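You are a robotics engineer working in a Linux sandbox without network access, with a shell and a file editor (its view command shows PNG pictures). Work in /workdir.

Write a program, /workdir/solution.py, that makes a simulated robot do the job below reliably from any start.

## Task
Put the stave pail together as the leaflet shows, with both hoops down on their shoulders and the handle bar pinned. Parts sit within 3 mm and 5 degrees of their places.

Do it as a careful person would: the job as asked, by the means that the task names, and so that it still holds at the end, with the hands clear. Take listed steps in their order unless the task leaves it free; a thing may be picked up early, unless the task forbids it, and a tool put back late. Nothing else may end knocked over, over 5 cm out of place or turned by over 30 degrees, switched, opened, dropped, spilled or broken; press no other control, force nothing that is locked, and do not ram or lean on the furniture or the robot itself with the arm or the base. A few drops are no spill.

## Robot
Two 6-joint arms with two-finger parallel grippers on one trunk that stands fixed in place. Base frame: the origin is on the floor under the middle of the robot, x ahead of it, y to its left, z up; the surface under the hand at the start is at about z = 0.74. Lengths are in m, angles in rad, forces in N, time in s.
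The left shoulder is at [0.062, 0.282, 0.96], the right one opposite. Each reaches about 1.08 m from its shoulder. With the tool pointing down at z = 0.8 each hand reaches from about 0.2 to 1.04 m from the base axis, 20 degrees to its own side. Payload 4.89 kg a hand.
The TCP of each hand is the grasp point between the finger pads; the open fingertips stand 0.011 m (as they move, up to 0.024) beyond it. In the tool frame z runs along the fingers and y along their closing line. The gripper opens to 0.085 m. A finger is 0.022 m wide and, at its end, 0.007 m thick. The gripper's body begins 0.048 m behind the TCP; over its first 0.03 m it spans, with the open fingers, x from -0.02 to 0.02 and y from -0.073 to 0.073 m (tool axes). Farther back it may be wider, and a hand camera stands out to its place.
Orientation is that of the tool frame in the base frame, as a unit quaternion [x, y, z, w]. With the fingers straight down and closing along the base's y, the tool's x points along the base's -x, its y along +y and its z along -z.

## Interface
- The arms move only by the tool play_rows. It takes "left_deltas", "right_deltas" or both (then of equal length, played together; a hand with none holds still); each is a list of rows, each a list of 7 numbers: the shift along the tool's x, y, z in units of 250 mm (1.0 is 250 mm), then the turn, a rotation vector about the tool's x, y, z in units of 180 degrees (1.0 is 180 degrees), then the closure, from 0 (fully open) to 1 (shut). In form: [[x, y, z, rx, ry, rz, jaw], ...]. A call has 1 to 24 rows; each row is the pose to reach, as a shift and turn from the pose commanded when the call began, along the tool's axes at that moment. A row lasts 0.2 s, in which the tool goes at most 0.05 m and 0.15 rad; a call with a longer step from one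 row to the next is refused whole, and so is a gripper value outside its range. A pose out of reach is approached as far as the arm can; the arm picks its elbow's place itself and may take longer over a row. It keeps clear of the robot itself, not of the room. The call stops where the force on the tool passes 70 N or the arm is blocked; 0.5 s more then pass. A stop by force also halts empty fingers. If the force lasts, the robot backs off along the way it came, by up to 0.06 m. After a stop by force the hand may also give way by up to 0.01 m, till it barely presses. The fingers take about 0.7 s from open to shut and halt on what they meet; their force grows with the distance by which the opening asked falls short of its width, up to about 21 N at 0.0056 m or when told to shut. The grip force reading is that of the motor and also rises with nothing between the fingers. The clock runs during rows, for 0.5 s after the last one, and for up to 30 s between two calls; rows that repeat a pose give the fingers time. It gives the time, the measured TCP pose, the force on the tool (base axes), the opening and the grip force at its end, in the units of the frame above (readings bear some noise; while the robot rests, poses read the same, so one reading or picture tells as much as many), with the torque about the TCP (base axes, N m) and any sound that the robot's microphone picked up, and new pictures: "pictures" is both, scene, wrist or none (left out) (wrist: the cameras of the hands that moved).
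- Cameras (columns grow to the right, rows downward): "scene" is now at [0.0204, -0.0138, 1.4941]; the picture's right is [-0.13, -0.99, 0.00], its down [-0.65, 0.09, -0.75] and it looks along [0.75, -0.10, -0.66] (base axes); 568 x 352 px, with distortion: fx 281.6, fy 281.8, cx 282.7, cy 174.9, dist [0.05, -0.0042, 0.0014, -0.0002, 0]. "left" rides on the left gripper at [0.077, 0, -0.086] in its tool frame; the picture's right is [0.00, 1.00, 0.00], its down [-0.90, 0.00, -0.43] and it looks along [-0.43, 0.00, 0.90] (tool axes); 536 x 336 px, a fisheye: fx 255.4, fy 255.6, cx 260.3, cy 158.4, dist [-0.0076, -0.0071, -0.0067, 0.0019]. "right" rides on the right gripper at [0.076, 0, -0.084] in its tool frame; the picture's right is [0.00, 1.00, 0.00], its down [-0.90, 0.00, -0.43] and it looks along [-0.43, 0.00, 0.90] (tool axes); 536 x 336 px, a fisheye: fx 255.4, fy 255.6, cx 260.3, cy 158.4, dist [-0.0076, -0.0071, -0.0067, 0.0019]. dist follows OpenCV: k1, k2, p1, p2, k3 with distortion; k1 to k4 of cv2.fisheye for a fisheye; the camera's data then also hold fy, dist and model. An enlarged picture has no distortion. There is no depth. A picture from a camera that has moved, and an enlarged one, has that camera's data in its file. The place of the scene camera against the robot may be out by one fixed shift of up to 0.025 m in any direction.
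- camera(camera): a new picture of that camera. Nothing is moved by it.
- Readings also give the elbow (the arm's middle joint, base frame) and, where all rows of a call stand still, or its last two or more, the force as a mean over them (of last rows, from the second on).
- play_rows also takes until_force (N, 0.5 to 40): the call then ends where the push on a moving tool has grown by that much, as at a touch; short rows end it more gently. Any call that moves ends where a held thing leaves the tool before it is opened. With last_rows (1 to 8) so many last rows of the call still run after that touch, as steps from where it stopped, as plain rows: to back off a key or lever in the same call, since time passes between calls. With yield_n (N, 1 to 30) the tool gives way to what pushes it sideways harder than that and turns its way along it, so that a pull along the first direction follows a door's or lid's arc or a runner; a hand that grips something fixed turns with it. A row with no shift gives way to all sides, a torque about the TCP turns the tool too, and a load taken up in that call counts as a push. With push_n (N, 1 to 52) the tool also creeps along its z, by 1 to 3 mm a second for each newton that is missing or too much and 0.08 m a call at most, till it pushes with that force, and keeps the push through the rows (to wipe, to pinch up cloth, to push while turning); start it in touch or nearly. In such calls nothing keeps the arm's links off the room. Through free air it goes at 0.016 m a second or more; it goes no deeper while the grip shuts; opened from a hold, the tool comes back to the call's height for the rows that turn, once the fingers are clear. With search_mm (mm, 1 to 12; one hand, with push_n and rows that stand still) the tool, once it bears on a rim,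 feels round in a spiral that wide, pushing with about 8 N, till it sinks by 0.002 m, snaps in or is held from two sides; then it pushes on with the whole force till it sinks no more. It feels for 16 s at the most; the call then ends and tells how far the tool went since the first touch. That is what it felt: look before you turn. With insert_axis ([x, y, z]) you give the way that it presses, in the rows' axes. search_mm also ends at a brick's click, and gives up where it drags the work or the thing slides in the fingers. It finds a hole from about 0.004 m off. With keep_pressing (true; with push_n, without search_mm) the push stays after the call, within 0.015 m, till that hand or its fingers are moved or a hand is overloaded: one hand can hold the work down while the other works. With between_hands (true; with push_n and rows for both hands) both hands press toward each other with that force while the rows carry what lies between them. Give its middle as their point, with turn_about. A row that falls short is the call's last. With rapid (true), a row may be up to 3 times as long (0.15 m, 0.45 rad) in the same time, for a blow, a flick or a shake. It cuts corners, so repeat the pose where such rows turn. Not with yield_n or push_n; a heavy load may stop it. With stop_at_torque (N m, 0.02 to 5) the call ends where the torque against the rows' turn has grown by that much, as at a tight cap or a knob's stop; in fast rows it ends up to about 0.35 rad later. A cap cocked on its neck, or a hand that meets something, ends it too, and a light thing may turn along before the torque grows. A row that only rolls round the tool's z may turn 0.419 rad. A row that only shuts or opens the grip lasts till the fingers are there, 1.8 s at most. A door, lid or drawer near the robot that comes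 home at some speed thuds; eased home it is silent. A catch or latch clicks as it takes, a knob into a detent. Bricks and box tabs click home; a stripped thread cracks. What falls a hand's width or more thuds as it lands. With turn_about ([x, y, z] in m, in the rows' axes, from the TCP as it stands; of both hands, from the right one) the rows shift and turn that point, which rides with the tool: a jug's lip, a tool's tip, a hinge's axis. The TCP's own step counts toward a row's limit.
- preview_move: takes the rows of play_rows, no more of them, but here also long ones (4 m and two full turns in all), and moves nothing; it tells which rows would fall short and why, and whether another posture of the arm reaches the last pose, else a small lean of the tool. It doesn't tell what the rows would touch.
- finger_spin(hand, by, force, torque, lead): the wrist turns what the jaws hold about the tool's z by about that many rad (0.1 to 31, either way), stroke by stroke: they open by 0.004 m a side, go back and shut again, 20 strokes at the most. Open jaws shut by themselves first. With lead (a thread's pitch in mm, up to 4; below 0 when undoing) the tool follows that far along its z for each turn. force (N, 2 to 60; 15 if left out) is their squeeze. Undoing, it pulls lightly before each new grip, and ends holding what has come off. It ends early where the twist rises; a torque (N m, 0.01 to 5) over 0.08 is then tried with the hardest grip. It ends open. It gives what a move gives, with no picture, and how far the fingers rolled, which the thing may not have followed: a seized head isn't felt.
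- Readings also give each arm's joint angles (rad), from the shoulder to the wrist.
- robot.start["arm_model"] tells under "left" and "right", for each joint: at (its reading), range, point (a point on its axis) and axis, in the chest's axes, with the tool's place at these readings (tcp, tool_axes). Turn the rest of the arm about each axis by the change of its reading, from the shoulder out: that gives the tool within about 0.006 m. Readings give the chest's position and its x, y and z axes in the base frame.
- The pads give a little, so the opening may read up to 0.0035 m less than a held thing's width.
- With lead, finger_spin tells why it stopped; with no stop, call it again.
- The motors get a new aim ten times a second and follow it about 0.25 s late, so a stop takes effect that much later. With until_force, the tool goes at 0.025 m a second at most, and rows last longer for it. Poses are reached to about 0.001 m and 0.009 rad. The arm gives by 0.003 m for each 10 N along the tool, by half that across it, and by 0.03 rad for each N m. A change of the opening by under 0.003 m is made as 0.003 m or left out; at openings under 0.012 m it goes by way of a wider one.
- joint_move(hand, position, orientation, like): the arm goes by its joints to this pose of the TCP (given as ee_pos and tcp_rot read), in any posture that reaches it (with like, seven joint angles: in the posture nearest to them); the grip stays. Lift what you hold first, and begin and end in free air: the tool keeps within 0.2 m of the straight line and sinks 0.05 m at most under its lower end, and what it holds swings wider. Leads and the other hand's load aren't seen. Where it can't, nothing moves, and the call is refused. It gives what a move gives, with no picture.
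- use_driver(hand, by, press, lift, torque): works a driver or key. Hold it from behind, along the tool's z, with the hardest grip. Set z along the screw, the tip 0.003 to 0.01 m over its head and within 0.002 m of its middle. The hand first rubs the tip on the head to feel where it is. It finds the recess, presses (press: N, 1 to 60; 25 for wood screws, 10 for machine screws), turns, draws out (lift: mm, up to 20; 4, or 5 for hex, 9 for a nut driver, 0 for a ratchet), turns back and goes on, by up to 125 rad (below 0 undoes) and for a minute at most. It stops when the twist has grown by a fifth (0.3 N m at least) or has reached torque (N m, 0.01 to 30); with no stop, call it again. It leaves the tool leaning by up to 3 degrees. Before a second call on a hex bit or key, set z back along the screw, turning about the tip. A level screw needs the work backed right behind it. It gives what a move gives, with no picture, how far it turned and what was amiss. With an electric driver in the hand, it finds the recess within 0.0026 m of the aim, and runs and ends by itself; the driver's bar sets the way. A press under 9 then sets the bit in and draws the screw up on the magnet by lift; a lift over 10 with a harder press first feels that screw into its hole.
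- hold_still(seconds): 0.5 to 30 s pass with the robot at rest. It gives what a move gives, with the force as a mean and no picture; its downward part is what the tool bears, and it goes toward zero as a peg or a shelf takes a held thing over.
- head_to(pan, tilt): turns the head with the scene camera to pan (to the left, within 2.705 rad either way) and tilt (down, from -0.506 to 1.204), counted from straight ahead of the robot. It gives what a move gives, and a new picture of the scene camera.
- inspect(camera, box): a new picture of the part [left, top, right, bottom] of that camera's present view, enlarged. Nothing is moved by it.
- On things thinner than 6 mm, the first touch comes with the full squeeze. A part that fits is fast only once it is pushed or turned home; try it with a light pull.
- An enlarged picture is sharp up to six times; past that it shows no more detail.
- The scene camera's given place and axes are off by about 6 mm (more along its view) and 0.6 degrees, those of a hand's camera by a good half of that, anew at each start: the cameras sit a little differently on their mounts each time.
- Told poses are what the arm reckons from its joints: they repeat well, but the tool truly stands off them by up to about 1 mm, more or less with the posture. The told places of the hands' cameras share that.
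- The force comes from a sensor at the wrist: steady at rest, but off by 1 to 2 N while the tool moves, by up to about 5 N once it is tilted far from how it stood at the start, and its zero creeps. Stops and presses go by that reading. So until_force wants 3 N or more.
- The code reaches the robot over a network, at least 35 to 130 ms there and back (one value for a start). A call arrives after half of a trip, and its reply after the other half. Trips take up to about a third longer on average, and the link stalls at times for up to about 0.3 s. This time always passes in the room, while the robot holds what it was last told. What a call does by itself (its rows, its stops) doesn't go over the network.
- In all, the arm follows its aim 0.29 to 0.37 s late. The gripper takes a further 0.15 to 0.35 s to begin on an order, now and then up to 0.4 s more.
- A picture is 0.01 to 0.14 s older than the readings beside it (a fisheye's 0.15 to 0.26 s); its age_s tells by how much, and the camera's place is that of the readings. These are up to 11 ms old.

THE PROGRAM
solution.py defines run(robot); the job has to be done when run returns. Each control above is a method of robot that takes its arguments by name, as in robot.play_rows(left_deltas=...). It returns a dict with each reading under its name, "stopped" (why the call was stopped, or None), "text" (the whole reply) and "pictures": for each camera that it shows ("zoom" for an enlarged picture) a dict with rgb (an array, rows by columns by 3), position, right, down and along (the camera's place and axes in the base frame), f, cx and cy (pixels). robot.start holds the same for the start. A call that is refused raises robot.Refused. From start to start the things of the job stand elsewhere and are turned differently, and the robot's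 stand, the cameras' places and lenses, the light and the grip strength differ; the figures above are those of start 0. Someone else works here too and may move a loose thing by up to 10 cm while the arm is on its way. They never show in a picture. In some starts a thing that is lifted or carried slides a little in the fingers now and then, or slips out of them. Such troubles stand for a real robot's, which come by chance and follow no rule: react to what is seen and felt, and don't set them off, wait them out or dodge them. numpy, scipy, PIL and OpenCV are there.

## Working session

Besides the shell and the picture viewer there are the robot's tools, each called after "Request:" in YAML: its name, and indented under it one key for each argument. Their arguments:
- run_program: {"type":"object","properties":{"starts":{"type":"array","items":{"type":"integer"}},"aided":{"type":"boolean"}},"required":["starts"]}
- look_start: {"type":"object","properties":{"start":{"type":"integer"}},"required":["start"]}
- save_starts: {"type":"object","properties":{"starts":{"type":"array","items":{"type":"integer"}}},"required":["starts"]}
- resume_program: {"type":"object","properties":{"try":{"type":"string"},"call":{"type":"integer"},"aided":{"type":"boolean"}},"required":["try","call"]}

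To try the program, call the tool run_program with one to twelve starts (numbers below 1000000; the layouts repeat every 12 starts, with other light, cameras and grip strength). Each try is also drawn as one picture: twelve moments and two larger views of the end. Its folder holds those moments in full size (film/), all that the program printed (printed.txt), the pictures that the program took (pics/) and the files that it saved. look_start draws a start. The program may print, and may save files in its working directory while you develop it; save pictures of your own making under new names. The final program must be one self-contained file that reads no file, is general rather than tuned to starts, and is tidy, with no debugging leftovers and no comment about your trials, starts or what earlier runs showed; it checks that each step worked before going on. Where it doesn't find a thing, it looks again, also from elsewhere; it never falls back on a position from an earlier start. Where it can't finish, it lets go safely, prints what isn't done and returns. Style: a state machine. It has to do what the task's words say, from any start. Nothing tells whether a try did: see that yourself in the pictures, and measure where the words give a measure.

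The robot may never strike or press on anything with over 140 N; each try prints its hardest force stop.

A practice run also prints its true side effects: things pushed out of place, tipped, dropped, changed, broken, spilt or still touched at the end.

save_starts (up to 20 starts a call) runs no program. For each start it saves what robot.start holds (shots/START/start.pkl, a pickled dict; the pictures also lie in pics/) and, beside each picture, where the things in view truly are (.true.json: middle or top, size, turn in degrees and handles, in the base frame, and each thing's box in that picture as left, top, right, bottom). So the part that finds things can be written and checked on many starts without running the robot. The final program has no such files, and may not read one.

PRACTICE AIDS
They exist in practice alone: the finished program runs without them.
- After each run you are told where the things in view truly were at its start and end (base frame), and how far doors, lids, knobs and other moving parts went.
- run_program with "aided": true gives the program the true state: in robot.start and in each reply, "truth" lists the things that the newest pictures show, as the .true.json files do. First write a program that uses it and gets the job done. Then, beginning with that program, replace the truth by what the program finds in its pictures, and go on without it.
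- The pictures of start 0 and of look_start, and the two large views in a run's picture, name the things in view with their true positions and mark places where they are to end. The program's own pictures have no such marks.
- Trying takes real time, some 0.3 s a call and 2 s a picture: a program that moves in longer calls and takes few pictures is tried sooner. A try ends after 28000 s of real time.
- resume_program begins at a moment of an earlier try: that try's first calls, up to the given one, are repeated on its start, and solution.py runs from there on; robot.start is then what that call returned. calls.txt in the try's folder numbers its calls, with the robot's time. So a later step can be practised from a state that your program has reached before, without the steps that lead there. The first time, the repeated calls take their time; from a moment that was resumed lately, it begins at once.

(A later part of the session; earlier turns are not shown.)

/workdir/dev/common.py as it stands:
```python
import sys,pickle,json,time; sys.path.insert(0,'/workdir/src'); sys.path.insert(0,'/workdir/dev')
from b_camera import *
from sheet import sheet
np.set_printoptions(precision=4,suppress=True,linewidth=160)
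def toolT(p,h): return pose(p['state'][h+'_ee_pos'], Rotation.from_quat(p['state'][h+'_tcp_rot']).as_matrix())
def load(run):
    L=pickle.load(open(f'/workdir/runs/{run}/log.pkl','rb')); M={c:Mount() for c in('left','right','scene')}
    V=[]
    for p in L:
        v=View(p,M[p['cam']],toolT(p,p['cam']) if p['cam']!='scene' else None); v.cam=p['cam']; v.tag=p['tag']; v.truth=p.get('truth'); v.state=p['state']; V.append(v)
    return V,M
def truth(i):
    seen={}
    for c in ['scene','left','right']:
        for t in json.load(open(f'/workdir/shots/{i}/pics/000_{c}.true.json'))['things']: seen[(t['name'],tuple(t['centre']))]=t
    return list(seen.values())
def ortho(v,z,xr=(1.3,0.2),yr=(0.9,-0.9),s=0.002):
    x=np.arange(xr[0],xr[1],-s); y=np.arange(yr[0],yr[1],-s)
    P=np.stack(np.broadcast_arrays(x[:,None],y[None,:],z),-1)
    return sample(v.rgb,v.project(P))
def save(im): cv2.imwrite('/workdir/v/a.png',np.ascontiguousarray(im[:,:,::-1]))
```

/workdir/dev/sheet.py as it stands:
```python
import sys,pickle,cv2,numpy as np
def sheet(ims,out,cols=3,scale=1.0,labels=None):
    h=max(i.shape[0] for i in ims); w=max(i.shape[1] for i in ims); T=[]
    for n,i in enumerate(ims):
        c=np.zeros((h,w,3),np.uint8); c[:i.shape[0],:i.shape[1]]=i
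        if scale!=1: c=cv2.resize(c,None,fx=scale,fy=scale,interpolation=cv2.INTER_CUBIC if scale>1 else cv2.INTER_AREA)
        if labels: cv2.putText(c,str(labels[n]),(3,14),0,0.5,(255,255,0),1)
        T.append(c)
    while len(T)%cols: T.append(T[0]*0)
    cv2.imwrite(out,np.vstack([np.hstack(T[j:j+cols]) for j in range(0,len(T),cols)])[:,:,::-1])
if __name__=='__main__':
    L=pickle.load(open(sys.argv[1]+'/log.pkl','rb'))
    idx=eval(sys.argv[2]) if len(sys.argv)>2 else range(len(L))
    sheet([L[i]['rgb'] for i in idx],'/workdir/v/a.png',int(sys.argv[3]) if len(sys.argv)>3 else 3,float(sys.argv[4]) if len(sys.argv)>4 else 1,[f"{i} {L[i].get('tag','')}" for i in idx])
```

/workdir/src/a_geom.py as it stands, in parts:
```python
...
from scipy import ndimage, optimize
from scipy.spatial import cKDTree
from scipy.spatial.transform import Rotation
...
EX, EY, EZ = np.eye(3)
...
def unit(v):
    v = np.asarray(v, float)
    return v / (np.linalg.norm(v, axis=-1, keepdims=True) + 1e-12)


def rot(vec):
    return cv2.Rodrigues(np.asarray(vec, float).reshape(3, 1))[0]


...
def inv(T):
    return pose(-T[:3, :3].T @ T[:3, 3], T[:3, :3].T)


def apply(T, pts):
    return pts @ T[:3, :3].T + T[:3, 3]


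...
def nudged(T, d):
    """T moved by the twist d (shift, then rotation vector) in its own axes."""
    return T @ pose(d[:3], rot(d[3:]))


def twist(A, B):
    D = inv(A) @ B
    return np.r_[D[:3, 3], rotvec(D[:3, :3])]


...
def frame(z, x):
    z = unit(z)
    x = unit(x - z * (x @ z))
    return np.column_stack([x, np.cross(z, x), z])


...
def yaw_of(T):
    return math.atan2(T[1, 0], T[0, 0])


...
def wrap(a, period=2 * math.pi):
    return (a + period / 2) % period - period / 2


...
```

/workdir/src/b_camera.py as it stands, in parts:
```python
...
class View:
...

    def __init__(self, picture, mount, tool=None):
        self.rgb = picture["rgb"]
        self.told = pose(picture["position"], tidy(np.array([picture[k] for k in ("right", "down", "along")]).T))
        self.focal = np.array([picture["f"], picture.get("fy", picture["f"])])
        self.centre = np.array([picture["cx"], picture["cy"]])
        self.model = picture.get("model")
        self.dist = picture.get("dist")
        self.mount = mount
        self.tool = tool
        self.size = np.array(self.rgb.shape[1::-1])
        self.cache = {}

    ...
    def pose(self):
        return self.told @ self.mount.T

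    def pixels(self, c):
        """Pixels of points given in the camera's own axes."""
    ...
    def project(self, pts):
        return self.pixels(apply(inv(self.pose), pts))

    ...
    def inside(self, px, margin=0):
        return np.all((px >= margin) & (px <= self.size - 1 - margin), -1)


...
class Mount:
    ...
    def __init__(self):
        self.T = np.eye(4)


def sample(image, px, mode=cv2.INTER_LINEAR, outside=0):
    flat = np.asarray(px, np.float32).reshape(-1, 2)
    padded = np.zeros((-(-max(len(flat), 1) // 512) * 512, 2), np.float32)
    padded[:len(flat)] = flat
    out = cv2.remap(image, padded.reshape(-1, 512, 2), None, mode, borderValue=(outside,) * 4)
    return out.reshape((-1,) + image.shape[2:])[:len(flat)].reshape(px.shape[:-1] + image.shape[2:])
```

View /workdir/v/a.png

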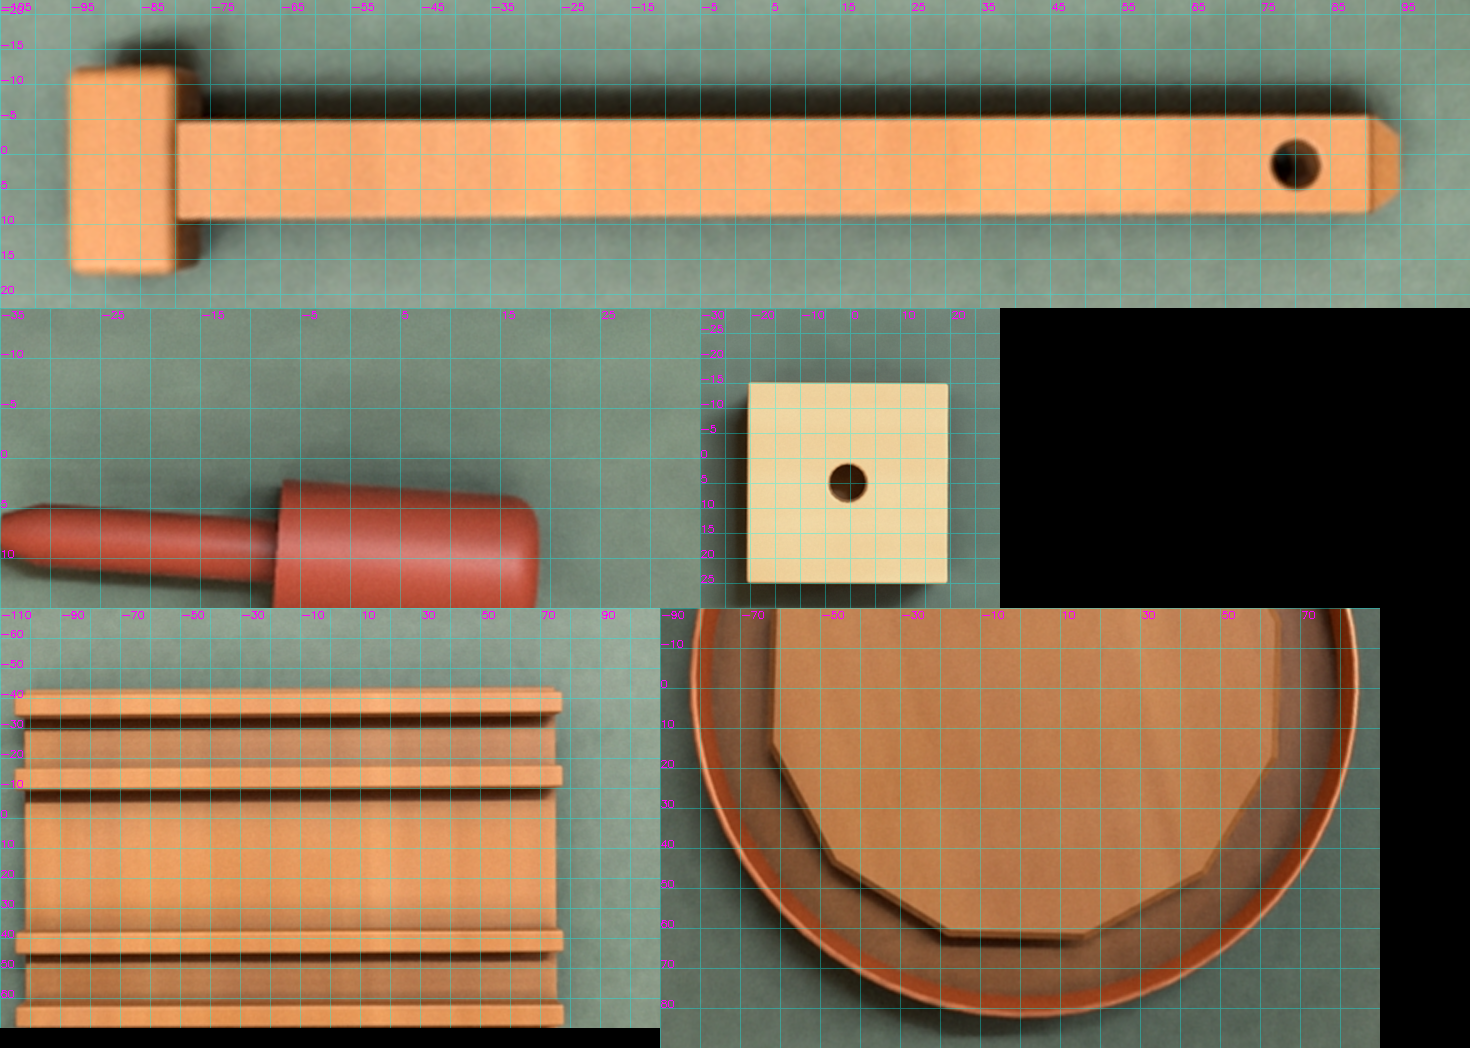

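```bash
cd /workdir; sed -i 's/from scipy.spatial import cKDTree/from scipy.spatial import ConvexHull, cKDTree/' src/a_geom.py; cat > src/c_shapes.py <<'EOF'
from b_camera import *  # dev

# ------------------------------------------------------- shapes of the parts

MM = 0.001
FACETS = 12
FACET = 2 * math.pi / FACETS
APOTHEM = 64.0 * MM                                  # pail's axis to a seated stave's inner face
STAVE_RADII = np.array([80.0, 77.3, 74.5]) * MM      # outer face: foot, middle and top section
SHOULDERS = np.array([42.0, 88.0]) * MM
STAVE_LENGTH = {"short": 120 * MM, "long": 178 * MM}
EYE_Z, EYE = 157 * MM, 15.2 * MM                     # the square hole of a long stave
FLOOR, PLATE_TOP, PLATE, RIM, RIM_TOP = np.array([8.0, 20.0, 63.0, 84.0, 28.0]) * MM
HOOPS = {"wide": (80.3 * MM, 24 * MM), "narrow": (77.8 * MM, 15 * MM)}     # outer radius, height
HOOP_WALL = 1.4 * MM
BAR_SIDE, BAR_END, BAR_NECK, BAR_HOLE = np.array([14.0, 97.0, -81.0, 81.0]) * MM
PIN_SHAFT, PIN_HEAD, PIN_R, PIN_HEAD_R = np.array([28.0, 26.0, 3.1, 6.5]) * MM


class Shape:
    """A solid made of convex pieces: edge samples for fitting, planes for hiding, points for clearance."""

    def __init__(self, pieces, step=4 * MM, edges=True):
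        self.pieces = [np.asarray(p, float) for p in pieces]
        hulls = [ConvexHull(p) for p in self.pieces]
        planes = [np.unique(np.round(h.equations, 6), axis=0) for h in hulls]
        most = max(len(p) for p in planes)
        self.planes = np.array([np.vstack([p] + [p[:1]] * (most - len(p))) for p in planes])
        corners = np.vstack(self.pieces)
        self.low, self.high = corners.min(0), corners.max(0)
        self.middle = (self.low + self.high) / 2
        self.radius = np.linalg.norm(corners - self.middle, axis=1).max()
        self.edges = np.zeros((0, 13))
        skin = []
        for i, hull in enumerate(hulls):
            skin.append(hull_skin(hull, step))
            if edges:
                rows = hull_edges(hull, step)
                buried = np.delete(self.depths(rows[:, :3]), i, 1) < 0.2 * MM
                self.edges = np.vstack([self.edges, rows[~buried.any(1)]])
        skin = np.vstack(skin)
        self.skin = skin[np.unique(np.round(skin / (0.7 * step)), axis=0, return_index=True)[1]]

    def depths(self, pts):
        """For each point and piece, how far outside it the point lies (negative inside)."""
        flat = self.planes.reshape(-1, 4)
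        return (pts @ flat[:, :3].T + flat[:, 3]).reshape(len(pts), *self.planes.shape[:2]).max(2)

    def hides(self, eye, pts, grow):
        """Whether the solid, grown by `grow`, lies between the eye and each point."""
        flat = self.planes.reshape(-1, 4)
        start = flat[:, :3] @ eye + flat[:, 3] - grow
        rate = (pts - eye) @ flat[:, :3].T
        t = -start / np.where(np.abs(rate) < 1e-9, 1e-9, rate)
        size = (len(pts),) + self.planes.shape[:2]
        enter = np.where(rate < 0, t, 0.0).reshape(size).max(2)
        leave = np.where(rate >= 0, t, 1.0).reshape(size).min(2)
        return (enter < np.minimum(leave, 1.0)).any(1)

    def add_line(self, a, b, n1, n2, crease=0.0, step=4 * MM):
        self.edges = np.vstack([self.edges, edge_rows(np.array(a, float), np.array(b, float), n1, n2, crease, step)])

    def add_circle(self, centre, radius, up, out, crease=0.0, count=72):
        """An edge round z whose faces look along z by `up` and away from the axis by `out`."""
        a = (np.arange(count) + 0.5) * 2 * math.pi / count
        r = np.column_stack([np.cos(a), np.sin(a), 0 * a])
        rows = np.column_stack([centre + radius * r, np.cross(EZ, r), 0 * r + up * EZ, out * r, 0 * a + crease])
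        self.edges = np.vstack([self.edges, rows])


def edge_rows(a, b, n1, n2, crease, step):
    """Samples along an edge: point, direction, both faces' normals, weight where it is no outline."""
    count = max(1, round(np.linalg.norm(b - a) / step))
    t = (np.arange(count)[:, None] + 0.5) / count
    return np.hstack([a + t * (b - a), np.tile(np.r_[unit(b - a), n1, n2, crease], (count, 1))])


def hull_edges(hull, step):
    rows = []
    for i, (corners, others) in enumerate(zip(hull.simplices, hull.neighbors)):
        for k, j in enumerate(others):
            n1, n2 = hull.equations[i, :3], hull.equations[j, :3]
            a, b = hull.points[np.delete(corners, k)]
            if j > i and n1 @ n2 < 0.9998 and np.linalg.norm(a - b) > 0.6 * step:
                rows.append(edge_rows(a, b, n1, n2, 0.0, step))
    return np.vstack(rows + [np.zeros((0, 13))])


def hull_skin(hull, step):
    pts = [hull.points]
    for a, b, c in hull.points[hull.simplices]:
        n = int(max(np.linalg.norm(b - a), np.linalg.norm(c - a), np.linalg.norm(c - b)) / (0.7 * step)) + 1
        u, v = np.nonzero(np.add.outer(np.arange(n + 1), np.arange(n + 1)) <= n)
        pts.append(a + np.outer(u / n, b - a) + np.outer(v / n, c - a))
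    return np.vstack(pts)


def cuboid(x, y, z):
    return np.array([[a, b, c] for a in x for b in y for c in z], float)


def layers(*rings):
    """Corners of a convex piece from (outline in x and y, z) pairs."""
    return np.vstack([np.column_stack([ring, np.full(len(ring), z)]) for ring, z in rings])


def polygon(radius, count, turn=0.0):
    a = turn + np.arange(count) * 2 * math.pi / count
    return radius * np.column_stack([np.cos(a), np.sin(a)])


def ring_pieces(outer, inner, z0, z1, count=18):
    o, i = polygon(outer, count), polygon(inner, count)
    quads = [np.array([o[k - 1], o[k], i[k], i[k - 1]]) for k in range(count)]
    return [layers((q, z0), (q, z1)) for q in quads]


def stave_outline(radius, inset=0.0, seam=0.2 * MM):
    half = FACET / 2
    side = seam + inset
    a = np.linspace(-1, 1, 5) * (half - side / radius)
    arc = np.column_stack([np.sin(a), np.cos(a)]) * (radius - inset) - [0, APOTHEM]
    x = (APOTHEM + inset / 2) * math.tan(half) - side
    return np.vstack([arc, [[x, inset / 2], [-x, inset / 2]]])


def stave_shape(kind):
    """x across, y from the inner face outward, z from the foot up."""
    top = STAVE_LENGTH[kind]
    foot, waist, neck = (stave_outline(r) for r in STAVE_RADII)
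    shape = Shape([layers((stave_outline(STAVE_RADII[0], 1.6 * MM), 0), (foot, 2 * MM), (foot, SHOULDERS[0])),
                   layers((waist, SHOULDERS[0]), (waist, SHOULDERS[1])),
                   layers((neck, SHOULDERS[1]), (neck, top - 4.5 * MM), (stave_outline(STAVE_RADII[2], 2 * MM), top))])
    e = shape.edges
    step = (np.abs(e[:, 2, None] - SHOULDERS).min(1) < 0.1 * MM) & (e[:, 1] > 8 * MM)
    e[step, 12] = 1.0
    if kind == "long":
        h = EYE / 2
        for y, n in ((0.0, -EY), (STAVE_RADII[2] - APOTHEM - 0.3 * MM, EY)):
            for s in (-1, 1):
                shape.add_line((s * h, y, EYE_Z - h), (s * h, y, EYE_Z + h), n, n, 1.0, 3 * MM)
                shape.add_line((-h, y, EYE_Z + s * h), (h, y, EYE_Z + s * h), n, n, 1.0, 3 * MM)
    return shape


def bottom_shape():
    corner = 1 / math.cos(FACET / 2)
    plate, top = polygon(PLATE * corner, FACETS, FACET / 2), polygon((PLATE - 1.5 * MM) * corner, FACETS, FACET / 2)
    disc = polygon(RIM - MM, 18)
    core = layers((plate, FLOOR), (plate, PLATE_TOP - 2 * MM), (top, PLATE_TOP))
    shape = Shape([core, layers((disc, 0), (disc, FLOOR))] + ring_pieces(RIM, RIM - HOOP_WALL, 0, RIM_TOP), edges=False)
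    rows = hull_edges(ConvexHull(core), 5 * MM)
    rows = rows[(rows[:, 2] > FLOOR + MM) & (np.abs(rows[:, 5]) < 0.1)]
    rows[rows[:, 2] > PLATE_TOP - 0.1 * MM, 12] = 0.5
    shape.edges = rows
    shape.add_circle(RIM_TOP * EZ, RIM, 1, 1, count=96)
    shape.add_circle(0 * EZ, RIM, -1, 1, count=96)
    return shape


def hoop_shape(kind):
    radius, height = HOOPS[kind]
    shape = Shape(ring_pieces(radius, radius - HOOP_WALL, 0, height), edges=False)
    for z, up in ((height, 1), (0, -1)):
        shape.add_circle(z * EZ, radius, up, 1)
        shape.add_circle(z * EZ, radius - HOOP_WALL, up, -1)
    return shape


def bar_shape():
    """x from the head to the tip, z along the pin's hole."""
    h = BAR_SIDE / 2
    shaft = np.vstack([cuboid((BAR_NECK, BAR_END - 4.5 * MM), (-h, h), (-h, h)),
                       cuboid((BAR_END,), (-4.2 * MM, 4.2 * MM), (-4.2 * MM, 4.2 * MM))])
    shape = Shape([cuboid((-BAR_END, BAR_NECK), (-15 * MM, 15 * MM), (-h, h)), shaft])
    for up in (-1, 1):
        shape.add_circle(np.array([BAR_HOLE, 0, up * h]), 3.6 * MM, up, 0, 1.0, 12)
    return shape


def pin_shape():
    """z from the tip to the head."""
    disc = lambda r: polygon(r, 16)
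    top = PIN_SHAFT + PIN_HEAD
    return Shape([layers((disc(1.9 * MM), 0), (disc(PIN_R), 4 * MM), (disc(PIN_R), PIN_SHAFT)),
                  layers((disc(PIN_HEAD_R), PIN_SHAFT), (disc(PIN_HEAD_R), top - 2.5 * MM), (disc(4.7 * MM), top))],
                 step=2 * MM)


def rack_shape():
    x = (-90 * MM, 90 * MM)
    rails = [cuboid(x, (y - 3.5 * MM, y + 3.5 * MM), (9 * MM, 21 * MM)) for y in np.array([-52, -27, 27, 52]) * MM]
    return Shape([cuboid(x, (-55.5 * MM, 55.5 * MM), (0, 9 * MM))] + rails, step=5 * MM)


def part_shapes():
    shapes = {kind: stave_shape(kind) for kind in STAVE_LENGTH}
    shapes.update({kind: hoop_shape(kind) for kind in HOOPS})
    block = Shape([cuboid((-20 * MM, 20 * MM), (-20 * MM, 20 * MM), (0, 24 * MM))])
    shapes.update(bottom=bottom_shape(), bar=bar_shape(), pin=pin_shape(), rack=rack_shape(), block=block)
    return shapes


SHAPES = part_shapes()


class Thing:
    def __init__(self, kind, T, shape=None):
        self.kind, self.T, self.shape = kind, T, shape or SHAPES[kind]
        self.score = 0.0

    @property
    def middle(self):
        return apply(self.T, self.shape.middle)

    @property
    def skin(self):
        return apply(self.T, self.shape.skin)

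    def at(self, T):
        return Thing(self.kind, T, self.shape)


# ------------------------------------------------------ shape of the gripper

def fingertip(width):
    """How far the fingertips stand beyond the TCP at this opening."""
    return math.sqrt((57.5 * MM) ** 2 - (width / 2 - 5.5 * MM) ** 2) - 33 * MM


def gripper_boxes(width):
    """Rows of (x0, x1, y0, y1, z0, z1) in the tool frame, for y >= 0; the pad comes first."""
    h, tip = width / 2 / MM, fingertip(width) / MM
    return MM * np.array([
        (-11, 11, h, h + 7, tip - 38, tip),
        (-7.5, 7.5, h + 6, h + 13.5, tip - 40, tip - 5),
        (-13.5, 13.5, h + 1, h + 18, tip - 50, tip - 38),
        (-14, 14, h + 1, h + 31, tip - 60, tip - 44),
        (-19.5, 19.5, h / 2, h + 14, -90, tip - 56),
        (-14, 14, h, min(h + 41, 75), tip - 76, tip - 58),
        (-14, 14, 0, 62 + 0.3 * h, -100, tip - 74),
        (-19.5, 19.5, 0, 42, -100, -48),
        (-40, 40, 0, 42, -205, -88),
        (-57, -35, 0, 17, -127, -78),
        (35, 103, 0, 17, -130, -78)])
EOF
cat > src/d_fit.py <<'EOF'
from c_shapes import *  # dev

# ------------------------------------------------------------------ colours

TABLE_COLOUR = np.array([100.0, 122.0, 106.0])


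def ramp(v, low, high):
    return np.clip((v - low) / (high - low), 0, 1)


def cached(function):
    def lookup(view):
        if function.__name__ not in view.cache:
            view.cache[function.__name__] = function(view)
        return view.cache[function.__name__]
    return lookup


@cached
def balanced(view):
    """The picture with its colour cast and brightness set by the green of the table."""
    rgb = cv2.GaussianBlur(view.rgb.astype(np.float32), (0, 0), 0.7)
    thin = rgb[::3, ::3].reshape(-1, 3) + 6
    r, g, b = np.log(thin).T
    green = (r - g < 0.08) & (g > b) & (g > 4.1) & (2 * g - r - b > 0.13)
    if green.mean() > 0.08:
        view.mount.table_colour = np.median(thin[green], 0) - 6
    return rgb * (TABLE_COLOUR / view.mount.table_colour).astype(np.float32)


@cached
def colours(view):
    """Per pixel, from 0 to 1: any wood, pale wood, red, table, paper."""
    r, g, b = cv2.split(balanced(view))
    warmth = (r - b) / (r + b + 20)
    wood = ramp(warmth, 0.09, 0.17) * ramp((r - g) / (r + g + 20), -0.01, 0.02)
    hue = (g - b) / np.maximum(r - b, 8)
    pine = wood * ramp(hue - 0.001 * (np.clip(r, 110, 215) - 200), 0.52, 0.58)
    red = ramp((r - g) / (r + g + 20), 0.14, 0.2) * ramp(hue, 0.27, 0.2)
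    table = ramp((g - r) / (r + g + 20), 0.01, 0.04) * ramp((g - b) / (g + b + 20), -0.005, 0.02)
    paper = ramp(warmth, 0.13, 0.07) * ramp(np.minimum(r, b), 130, 150) * (1 - table)
    return cv2.merge([wood, pine, red, table]), paper


WOOD, PINE, RED, TABLE = range(4)


@cached
def contrast(view):
    """Channels in which a part's edge stands out and a shadow's edge hardly does."""
    r, g, b = cv2.split(balanced(view))
    return cv2.merge([0.13 * (r + g + b), r - g, 0.8 * (g - b)])


@cached
def unmasked(view):
    """1 where a hand camera sees past its own gripper and inside its image circle."""
    mask = np.ones(view.rgb.shape[:2], np.uint8)
    if view.model == "fisheye":
        lit = (cv2.blur(view.rgb, (3, 3)).max(2) > 14).astype(np.uint8)
        v, u = np.indices(mask.shape)
        rim = np.hypot(u - view.centre[0], v - view.centre[1]) > 0.9 * view.focal[0]
        mask[rim & (cv2.erode(lit, np.ones((7, 7))) == 0)] = 0
    for tool, width in view.grippers:
        for box in gripper_boxes(width):
            for side in (-1, 1):
                corners = apply(tool, cuboid(box[:2] + [-MM, MM], side * (box[2:4] + [-MM, MM]), box[4:] + [-MM, MM]))
                if apply(inv(view.pose), corners)[:, 2].min() > 0.01:
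                    paint(mask, view, corners, 0)
    return mask.astype(np.float32)


def paint(image, view, corners, value):
    px = np.clip(view.project(corners), -4000, 4000)
    cv2.fillConvexPoly(image, cv2.convexHull(np.round(px * 8).astype(np.int32)), value, shift=3)


def silhouette(view, things):
    mask = np.zeros(view.rgb.shape[:2], np.uint8)
    for thing in things:
        for piece in thing.shape.pieces:
            paint(mask, view, apply(thing.T, piece), 1)
    return mask


# -------------------------------------------------------------- edge fitting

def hidden_by(things, eye, pts, grow=0.7 * MM):
    hidden = np.zeros(len(pts), bool)
    if len(things) and len(pts):
        sight = unit(pts - eye)
        to = np.array([t.middle for t in things]) - eye
        miss = (to * to).sum(1) - (sight @ to.T) ** 2
        near = miss < np.array([t.shape.radius + grow for t in things]) ** 2
        for k in np.nonzero(near.any(0))[0]:
            rows = np.nonzero(near[:, k] & ~hidden)[0]
            back = inv(things[k].T)
            hidden[rows] = things[k].shape.hides(apply(back, eye), apply(back, pts[rows]), grow)
    return hidden


class Outline:
    """The edge samples of a thing that one view can see."""

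    def __init__(self, thing, view, others):
        self.thing, self.view = thing, view
        eye = view.pose[:3, 3]
        local = apply(inv(thing.T), eye)
        e = thing.shape.edges
        sight = unit(local - e[:, :3])
        a, b = (e[:, 6:9] * sight).sum(1), (e[:, 9:12] * sight).sum(1)
        rim = a * b < 0
        keep = rim | ((e[:, 12] > 0) & (np.maximum(a, b) > 0.2))
        keep &= np.abs((e[:, 3:6] * sight).sum(1)) < 0.97
        e, rim, sight = e[keep], rim[keep], sight[keep]
        world = apply(thing.T, e[:, :3])
        px = view.project(world)
        rows = np.nonzero(view.inside(px, 4) & ((world - eye) @ view.pose[:3, 2] > 0.03))[0]
        if len(rows):
            rows = rows[sample(unmasked(view), px[rows]) > 0.99]
            rows = rows[~thing.shape.hides(local, e[rows, :3] + 2 * MM * sight[rows], -0.3 * MM)]
            rows = rows[~hidden_by(others, eye, world[rows] + 1.5 * MM * unit(eye - world[rows]))]
        self.edges, self.rim = e[rows], rim[rows]
        self.weight = np.where(self.rim, 1.0, self.edges[:, 12])
        self.scale = np.linalg.norm(thing.middle - eye) / view.focal[0]

    def __len__(self):
        return len(self.edges)

    def locate(self):
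        """Pixels, outward normals and the normal shift in pixels per metre in the camera's axes."""
        to_camera = inv(self.view.pose) @ self.thing.T
        R = to_camera[:3, :3]
        c = apply(to_camera, self.edges[:, :3])
        px = self.view.pixels(c[:, None] + 1e-4 * np.vstack([np.zeros(3), np.eye(3)]))
        slope = (px[:, 1:] - px[:, :1]) * 1e4
        along = unit(np.einsum("nk,nkj->nj", self.edges[:, 3:6] @ R.T, slope))
        normal = along[:, ::-1] * [1, -1]
        rate = np.einsum("nkj,nj->nk", slope, normal)
        sign = np.where((rate * ((self.edges[:, 6:9] + self.edges[:, 9:12]) @ R.T)).sum(1) < 0, -1.0, 1.0)[:, None]
        return c, px[:, 0], normal * sign, rate * sign

    def search(self, reach):
        """Look along each sample's normal for the picture's edge: offset in pixels and how clear it is."""
        c, px, normal, rate = self.locate()
        n = int(np.clip(math.ceil(reach / self.scale), 2, 30))
        line = px[:, None] + np.arange(-n - 2, n + 3)[None, :, None] * normal[:, None]
        side = normal[:, None, ::-1] * [1.0, -1.0]
        image = contrast(self.view)
        profile = sample(image, line + side) + sample(image, line - side)
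        strength = np.linalg.norm(profile[:, 2:] - profile[:, :-2], axis=2) / 4
        free = sample(unmasked(self.view), line) > 0.99
        strength *= free[:, 2:] & free[:, :-2]
        mid, before, after = strength[:, 1:-1], strength[:, :-2], strength[:, 2:]
        steps = np.arange(-n, n + 1)
        own = sample(colours(self.view)[0], line[:, 2:-2] - 2.5 * normal[:, None])
        plausible = np.where(self.rim[:, None], 1 - 0.85 * own[..., TABLE], 1.0)
        merit = np.sqrt(mid) * plausible * ((mid >= before) & (mid > after)) * np.exp(-0.6 * (steps / n) ** 2)
        best = merit.argmax(1)
        rows = np.arange(len(px))
        m, lo, hi = mid[rows, best], before[rows, best], after[rows, best]
        offset = steps[best] + np.clip(0.5 * (lo - hi) / np.minimum(lo - 2 * m + hi, -1e-6), -0.5, 0.5)
        clear = ramp(m, 1.0, 5.0) * plausible[rows, best] * (merit[rows, best] > 0)
        return c, rate, offset, clear

    def equations(self, reach):
        """Weighted rows for the thing's twist about its middle and for the camera's twist."""
        c, rate, offset, clear = self.search(reach)
        R = (inv(self.view.pose) @ self.thing.T)[:3, :3]
        local = rate @ R
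        own = np.hstack([local, np.cross(self.edges[:, :3] - self.thing.shape.middle, local)])
        camera = -np.hstack([rate, np.cross(c, rate)])
        noise = math.hypot(0.7, 0.25 * MM / self.scale)
        band = max(reach / self.scale / 2.5, 0.8)
        return own, camera, offset, clear * self.weight / noise ** 2, np.full(len(c), band)

    def support(self):
        """Per sample, from 0 to 1: whether the picture has an edge where the model has it."""
        tolerance = max(0.9, 0.6 * MM / self.scale)
        _, _, offset, clear = self.search(2.5 * tolerance * self.scale)
        return clear * np.exp(-0.5 * (offset / tolerance) ** 2)


def outlines(thing, views, others=()):
    others = [o for o in others if o is not thing]
    found = [Outline(thing, view, others) for view in views if view.inside(view.project(thing.middle), -thing.shape.radius * view.focal[0] / 0.2)]
    return [o for o in found if len(o) >= 4]


def robust_step(J, offset, weight, band, stiffness, pull):
    """Solve J d = offset with outliers faded out, under the prior |stiffness (d - pull)|."""
    prior = stiffness.T @ stiffness
    d = np.zeros(J.shape[1])
    for _ in range(4):
        w = 0.25 * weight / (1 + ((offset - J @ d) / band) ** 2) ** 2
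        H = (J.T * w) @ J + prior
        d = np.linalg.solve(H, (J.T * w) @ offset + prior @ pull)
    return d, H


def move_about_middle(thing, d):
    middle = pose(thing.shape.middle)
    thing.T = nudged(thing.T @ middle, d) @ inv(middle)


FREE = (0.02, 0.02, 0.02, 0.3, 0.3, 0.3)
FLAT = (0.02, 0.02, 0.001, 0.003, 0.003, 0.3)


def fit(thing, views, others=(), reaches=(8, 5, 3, 2, 1.2), spread=FREE):
    """Move a thing onto its edges in the views. `spread` says how far it may be off, in its own axes."""
    middle = pose(thing.shape.middle)
    start = thing.T @ middle
    stiffness = np.diag(1 / np.array(spread))
    seen = []
    for k, reach in enumerate(reaches):
        if k % 2 == 0:
            seen = outlines(thing, views, others)
        if not seen:
            break
        J, _, offset, weight, band = map(np.concatenate, zip(*[o.equations(reach * MM) for o in seen]))
        d, _ = robust_step(J, offset, weight, band, stiffness, twist(thing.T @ middle, start))
        move_about_middle(thing, d)
    return judge(thing, seen)


def judge(thing, seen):
    """Share of the visible edges that the pictures bear out."""
    total = sum(o.weight.sum() for o in seen)
    thing.evidence = sum(o.support() @ o.weight for o in seen)
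    thing.visible = total
    thing.score = thing.evidence / (total + 10)
    return thing.score


def calibrate(things, spreads, views, others=(), reaches=(8, 5, 3, 2, 1.5, 1.2)):
    """Fit the things and the cameras' mounts together."""
    mounts = list({id(v.mount): v.mount for v in views}.values())
    starts = [t.T @ pose(t.shape.middle) for t in things]
    stiffness = np.diag(1 / np.concatenate(list(spreads) + [(0.004,) * 3 + (0.007,) * 3] * len(mounts)))
    for reach in reaches:
        rows = []
        for i, thing in enumerate(things):
            for o in outlines(thing, views, list(things) + list(others)):
                own, camera, *rest = o.equations(reach * MM)
                J = np.zeros((len(own), len(stiffness)))
                k = len(things) + mounts.index(o.view.mount)
                J[:, 6 * i:6 * i + 6], J[:, 6 * k:6 * k + 6] = own, camera
                rows.append([J] + rest)
        pull = [twist(t.T @ pose(t.shape.middle), s) for t, s in zip(things, starts)]
        pull += [twist(m.T, np.eye(4)) for m in mounts]
        d, _ = robust_step(*map(np.concatenate, zip(*rows)), stiffness, np.concatenate(pull))
        d = d.reshape(-1, 6)
        for thing, step in zip(things, d):
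            move_about_middle(thing, step)
        for mount, step in zip(mounts, d[len(things):]):
            mount.T = nudged(mount.T, step)
    for view in views:
        view.cache.pop("unmasked", None)
EOF
python3 - <<'EOF'
import re
s=open('/workdir/src/b_camera.py').read()
s=s.replace("def __init__(self, picture, mount, tool=None):","def __init__(self, picture, mount, grippers=()):").replace("self.tool = tool","self.grippers = grippers")
s=s.replace("        self.T = np.eye(4)\n","        self.T = np.eye(4)\n        self.table_colour = np.array([100.0, 122.0, 106.0])\n")
open('/workdir/src/b_camera.py','w').write(s)
s=open('/workdir/dev/common.py').read()
s=s.replace("from b_camera import *","from d_fit import *").replace("toolT(p,p['cam']) if p['cam']!='scene' else None","[(toolT(p,h),p['state'][h+'_gripper_width']) for h in ('left','right')]")
s+='''
def draw(v,things,others=(),scale=1,col=None,img=None):
    im=cv2.resize(v.rgb if img is None else img,None,fx=scale,fy=scale,interpolation=cv2.INTER_CUBIC)
    for t in things:
        for o in outlines(t,[v],list(things)+list(others)):
            s=o.support(); px=o.locate()[1]
            for p,q in zip(px,s):
                c=col or ((0,255,255) if q>0.5 else (0,0,255))
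                x,y=((p+0.5)*scale-0.5).round().astype(int)
                im[y:y+1+(scale>1),x:x+1+(scale>1)]=c
    return im
KIND={'pail bottom':'bottom','short stave':'short','long stave':'long','wide hoop':'wide','narrow hoop':'narrow','handle bar':'bar'}
def from_truth(t):
    k=KIND[t['name']]; R=rot(EZ*math.radians(t['yaw']))
    return Thing(k,pose(np.array(t['centre'])-R@SHAPES[k].middle,R))
'''
open('/workdir/dev/common.py','w').write(s)
EOF
cat > dev/t1.py <<'EOF'
from common import *
t0=time.time()
V,M=load('007_start10'); T=truth(10)
th=[from_truth(t) for t in T if t['tilt']==0]
th.append(Thing('rack',pose([0.77,0.253,0.74],rot(EZ*math.pi/2))))
th.append(Thing('block',pose([0.535,-0.096,0.74])))
th.append(Thing('pin',pose([0.808,0.005,0.743],frame([0.05,1,0.07],EX))))
Z=[v for v in V if 'full' not in v.tag]
sp=[FLAT if t.kind!='pin' else FREE for t in th]
st=[t.T.copy() for t in th]
calibrate(th,sp,Z)
print(time.time()-t0)
for c in('left','right'): print(c,twist(np.eye(4),M[c].T))
for t,s in zip(th,st): print(t.kind,t.T[:3,3]-s[:3,3],round(math.degrees(wrap(yaw_of(t.T)-yaw_of(s))),1),round(judge(t,outlines(t,Z,th)),2))
pickle.dump(([(t.kind,t.T) for t in th],{c:M[c].T for c in M}),open('/workdir/dev/cal007.pkl','wb'))
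sheet([draw(V[i],th) for i in(3,13,19,27,37,49)],'/workdir/v/a.png',3)
EOF
cd dev; python3 t1.py
```

```text
1.5373940467834473
left [ 0.0019  0.0024 -0.003  -0.0031 -0.0077  0.0011]
right [-0.0021  0.0013 -0.0003  0.0011  0.0123 -0.0071]
bottom [0.0007 0.001  0.0066] 0.4 0.38
short [ 0.0026 -0.0004  0.0005] -0.8 0.53
short [-0.0009  0.0012  0.0004] 1.8 0.54
short [-0.0004 -0.0033 -0.    ] -0.0 0.64
short [0.0033 0.0008 0.    ] 0.0 0.44
short [0. 0. 0.] 0.0 0.0
short [0.0004 0.0027 0.0001] 1.2 0.43
short [0.0001 0.0023 0.    ] -3.2 0.5
short [ 0.001   0.002  -0.0002] 0.1 0.42
long [ 0.0021  0.0024 -0.0001] -2.9 0.56
short [ 0.0006 -0.0001  0.0009] 0.7 0.46
short [-0.0026  0.0022  0.0008] 0.3 0.36
wide [ 0.0004  0.0003 -0.0009] 0.0 0.62
narrow [ 0.0013 -0.0001 -0.0009] 0.0 0.88
bar [ 0.0004  0.0004 -0.0001] 0.1 0.84
rack [ 0.0008  0.0004 -0.0009] 0.1 0.52
block [ 0.0008  0.0011 -0.0001] 0.5 0.67
pin [ 0.0014 -0.0007  0.0049] -1.4 0.68
```

View /workdir/v/a.png

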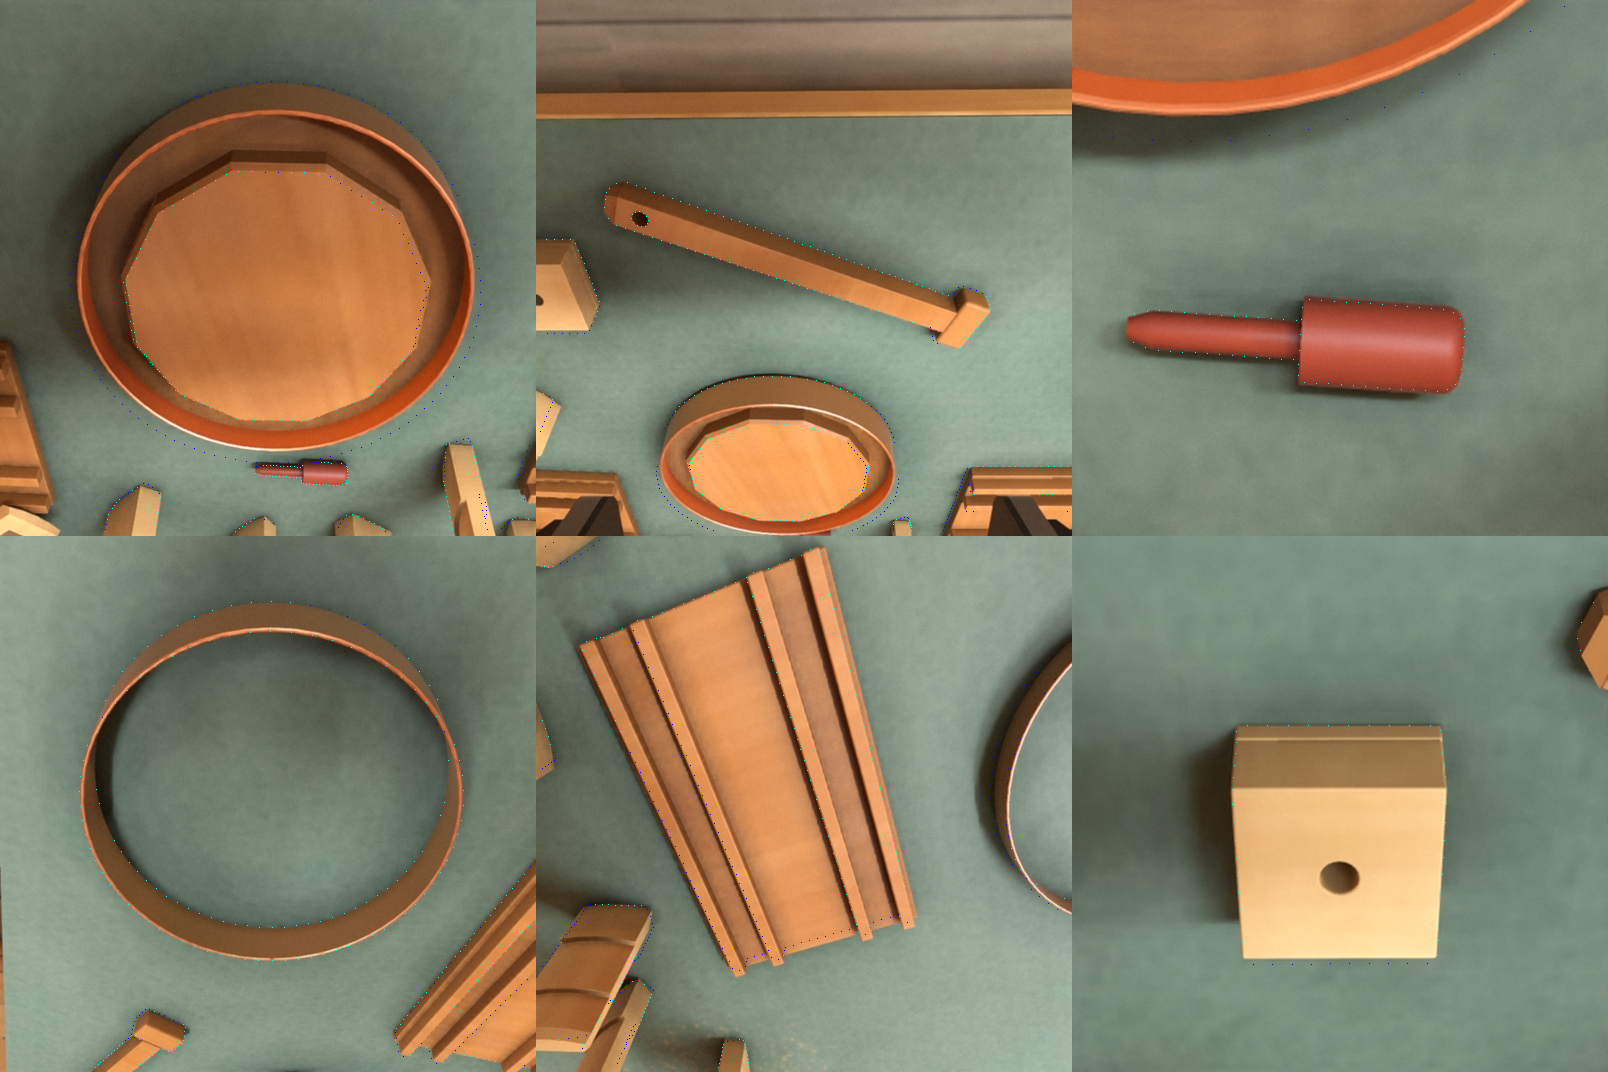

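```bash
cd /workdir/dev; cat > t2.py <<'EOF'
from common import *
import c_shapes as cs
V,M=load('007_start10'); T=truth(10)
K,MT=pickle.load(open('cal007.pkl','rb'))
for c in M: M[c].T=MT[c]
th=[Thing(k,T_) for k,T_ in K]
Z=[v for v in V if 'full' not in v.tag]
for t in th:
    if t.kind in('short','long'):
        a=fit(t,Z,th,spread=FLAT); f=t.at(t.T@pose([0,0.016,0],rot(EZ*math.pi))); b=fit(f,Z,[o for o in th if o is not t],spread=FLAT)
        print(round(a,2),round(b,2),end=' | ')
        if b>a: t.T=f.T
print()
def setp(name,val):
    if '[' in name:
        exec(f'cs.{name}={val}')
    else: setattr(cs,name,val)
def getp(name): return eval('cs.'+name)
def tune(things,build,names,views,rounds=(2,1,0.5,0.25,0.12),spread=(0.02,0.02,0.0001,0.001,0.001,0.3)):
    def ev():
        sh=build(); e=0;n=0
        for t in things:
            t.shape=sh[t.kind]; T0=t.T.copy(); 
            fit(t,views,th,reaches=(1.5,1.0),spread=spread)
            for o in outlines(t,views,th):
                _,_,off,clear=o.search(2*MM); e+=(clear*o.weight)@np.exp(-0.5*(off*o.scale/(0.5*MM))**2); n+=o.weight.sum()
            t.Tn=t.T; t.T=T0
        return e/n
    best=ev()
    for st in rounds:
        for nme in names:
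            for sg in(1,-1):
                moved=False
                while True:
                    old=getp(nme); setp(nme,old+sg*st*MM); e=ev()
                    if e>best+1e-4:
                        best=e; moved=True
                        for t in things: t.T=t.Tn
                    else: setp(nme,old); break
                if moved: break
    ev(); print(round(best,3),{n:round(getp(n)/MM,2) for n in names})
b=th[0]; b.T[2,3]=0.74; cs.PLATE_TOP=0.0266
tagged=lambda s:[v for v in Z if v.tag==s]
for it in range(2):
    tune([b],lambda:{'bottom':cs.bottom_shape()},['PLATE_TOP','PLATE','RIM_TOP','RIM'],tagged('bottom'))
    for t in th:
        if t.kind not in('pin',): t.T[2,3]=0.74+(0.007 if t.kind=='bar' else 0)
    use=[t for t in th if t.kind not in('rack','block','pin')]
    calibrate(use,[(0.02,0.02,0.0002,0.001,0.001,0.3)]*len(use),Z,th,reaches=(2,1.5,1.2,1))
    for c in('left','right'): print(c,twist(np.eye(4),M[c].T))
    print([(t.kind,(t.middle*1000).round(1).tolist(),round(judge(t,outlines(t,Z,th)),2)) for t in use])
pickle.dump(([(t.kind,t.T) for t in th],{c:M[c].T for c in M}),open('/workdir/dev/cal007b.pkl','wb'))
sheet([draw(V[i],th) for i in(1,3,5,55,25,41)],'/workdir/v/a.png',3)
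EOF
time python3 t2.py
```

```text
0.53 0.7 | 0.56 0.71 | 0.64 0.73 | 0.44 0.62 | 0.0 0.0 | 0.43 0.8 | 0.5 0.79 | 0.41 0.84 | 0.56 0.73 | 0.48 0.71 | 0.37 0.73 | 
0.61 {'PLATE_TOP': 26.11, 'PLATE': np.float64(63.38), 'RIM_TOP': np.float64(26.46), 'RIM': np.float64(82.52)}
left [ 0.002   0.0032 -0.0036 -0.001  -0.0083  0.0026]
right [-0.0007  0.0025 -0.0008  0.0037  0.0075 -0.0076]
[('bottom', [689.8, 17.6, 753.8], np.float64(0.64)), ('short', [515.3, -170.8, 800.0], np.float64(0.69)), ('short', [847.7, -73.8, 800.0], np.float64(0.69)), ('short', [626.3, -144.3, 800.0], np.float64(0.69)), ('short', [879.1, -2.1, 800.0], np.float64(0.57)), ('short', [831.0, -351.0, 800.0], 0.0), ('short', [909.1, 352.0, 800.0], np.float64(0.82)), ('short', [858.6, 423.0, 800.0], np.float64(0.77)), ('short', [883.4, 295.0, 800.0], np.float64(0.83)), ('long', [875.7, 73.1, 829.0], np.float64(0.75)), ('short', [875.8, 186.0, 800.0], np.float64(0.72)), ('short', [813.7, 122.4, 800.1], np.float64(0.65)), ('wide', [579.2, 304.4, 751.6], np.float64(0.68)), ('narrow', [579.2, -296.1, 747.1], np.float64(0.88)), ('bar', [527.4, 40.4, 747.0], np.float64(0.83))]
0.63 {'PLATE_TOP': 25.99, 'PLATE': np.float64(63.63), 'RIM_TOP': np.float64(27.46), 'RIM': np.float64(82.52)}
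left [ 0.0019  0.0036 -0.0041 -0.0002 -0.0081  0.0027]
right [-0.001   0.0028 -0.001   0.0044  0.0084 -0.0073]
[('bottom', [689.8, 17.6, 754.0], np.float64(0.64)), ('short', [515.3, -170.8, 800.0], np.float64(0.68)), ('short', [847.9, -73.9, 800.0], np.float64(0.7)), ('short', [626.4, -144.6, 800.0], np.float64(0.67)), ('short', [879.2, -2.1, 800.0], np.float64(0.58)), ('short', [831.0, -351.0, 800.0], 0.0), ('short', [909.3, 352.1, 800.0], np.float64(0.82)), ('short', [858.7, 423.2, 800.0], np.float64(0.77)), ('short', [883.5, 295.0, 800.0], np.float64(0.82)), ('long', [875.7, 73.1, 829.0], np.float64(0.75)), ('short', [875.9, 185.9, 800.0], np.float64(0.72)), ('short', [813.7, 122.3, 800.1], np.float64(0.62)), ('wide', [579.1, 304.5, 751.7], np.float64(0.72)), ('narrow', [579.2, -296.1, 747.1], np.float64(0.89)), ('bar', [527.4, 40.4, 747.0], np.float64(0.8))]
real	0m18.859s
user	0m19.528s
sys	0m0.322s
```

```bash
cd /workdir/dev; python3 - <<'EOF'
from common import *
V,M=load('007_start10')
K,MT=pickle.load(open('cal007b.pkl','rb'))
for c in M: M[c].T=MT[c]
T=K[0][1]
# radial-height slices: unwrap each view along chosen azimuths onto the (r,z) plane is ambiguous, so draw circles
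ims=[]
for i,crop in ((3,(380,150,500,270)),(3,(220,60,340,180)),(3,(220,360,340,480)),(1,(400,200,520,320)),(55,(220,60,340,180)),(55,(400,150,520,270))):
    v=V[i]; s=4.5; x0,y0,x1,y1=crop
    im=cv2.resize(v.rgb[y0:y1,x0:x1],None,fx=s,fy=s,interpolation=cv2.INTER_CUBIC)
    for r,z,col,n in ((84,28,(0,255,255),200),(82,0,(0,0,255),200),(81,8,(255,0,255),200)):
        px=v.project(apply(T,np.c_[polygon(r*MM,n),np.full(n,z*MM)]))
        for p in px: cv2.circle(im,tuple(((p-[x0,y0]+0.5)*s).astype(int).tolist()),1,col,-1)
    for r,z,col in ((62,26,(0,255,0)),(63.6,8,(255,255,255))):
        c=polygon(r*MM/math.cos(FACET/2),12,FACET/2); P=np.vstack([np.linspace(c[k-1],c[k],8) for k in range(12)])
        for p in v.project(apply(T,np.c_[P,np.full(len(P),z*MM)])): cv2.circle(im,tuple(((p-[x0,y0]+0.5)*s).astype(int).tolist()),1,col,-1)
    ims.append(im)
sheet(ims,'/workdir/v/a.png',3)
EOF
```

```text
(no output)
```

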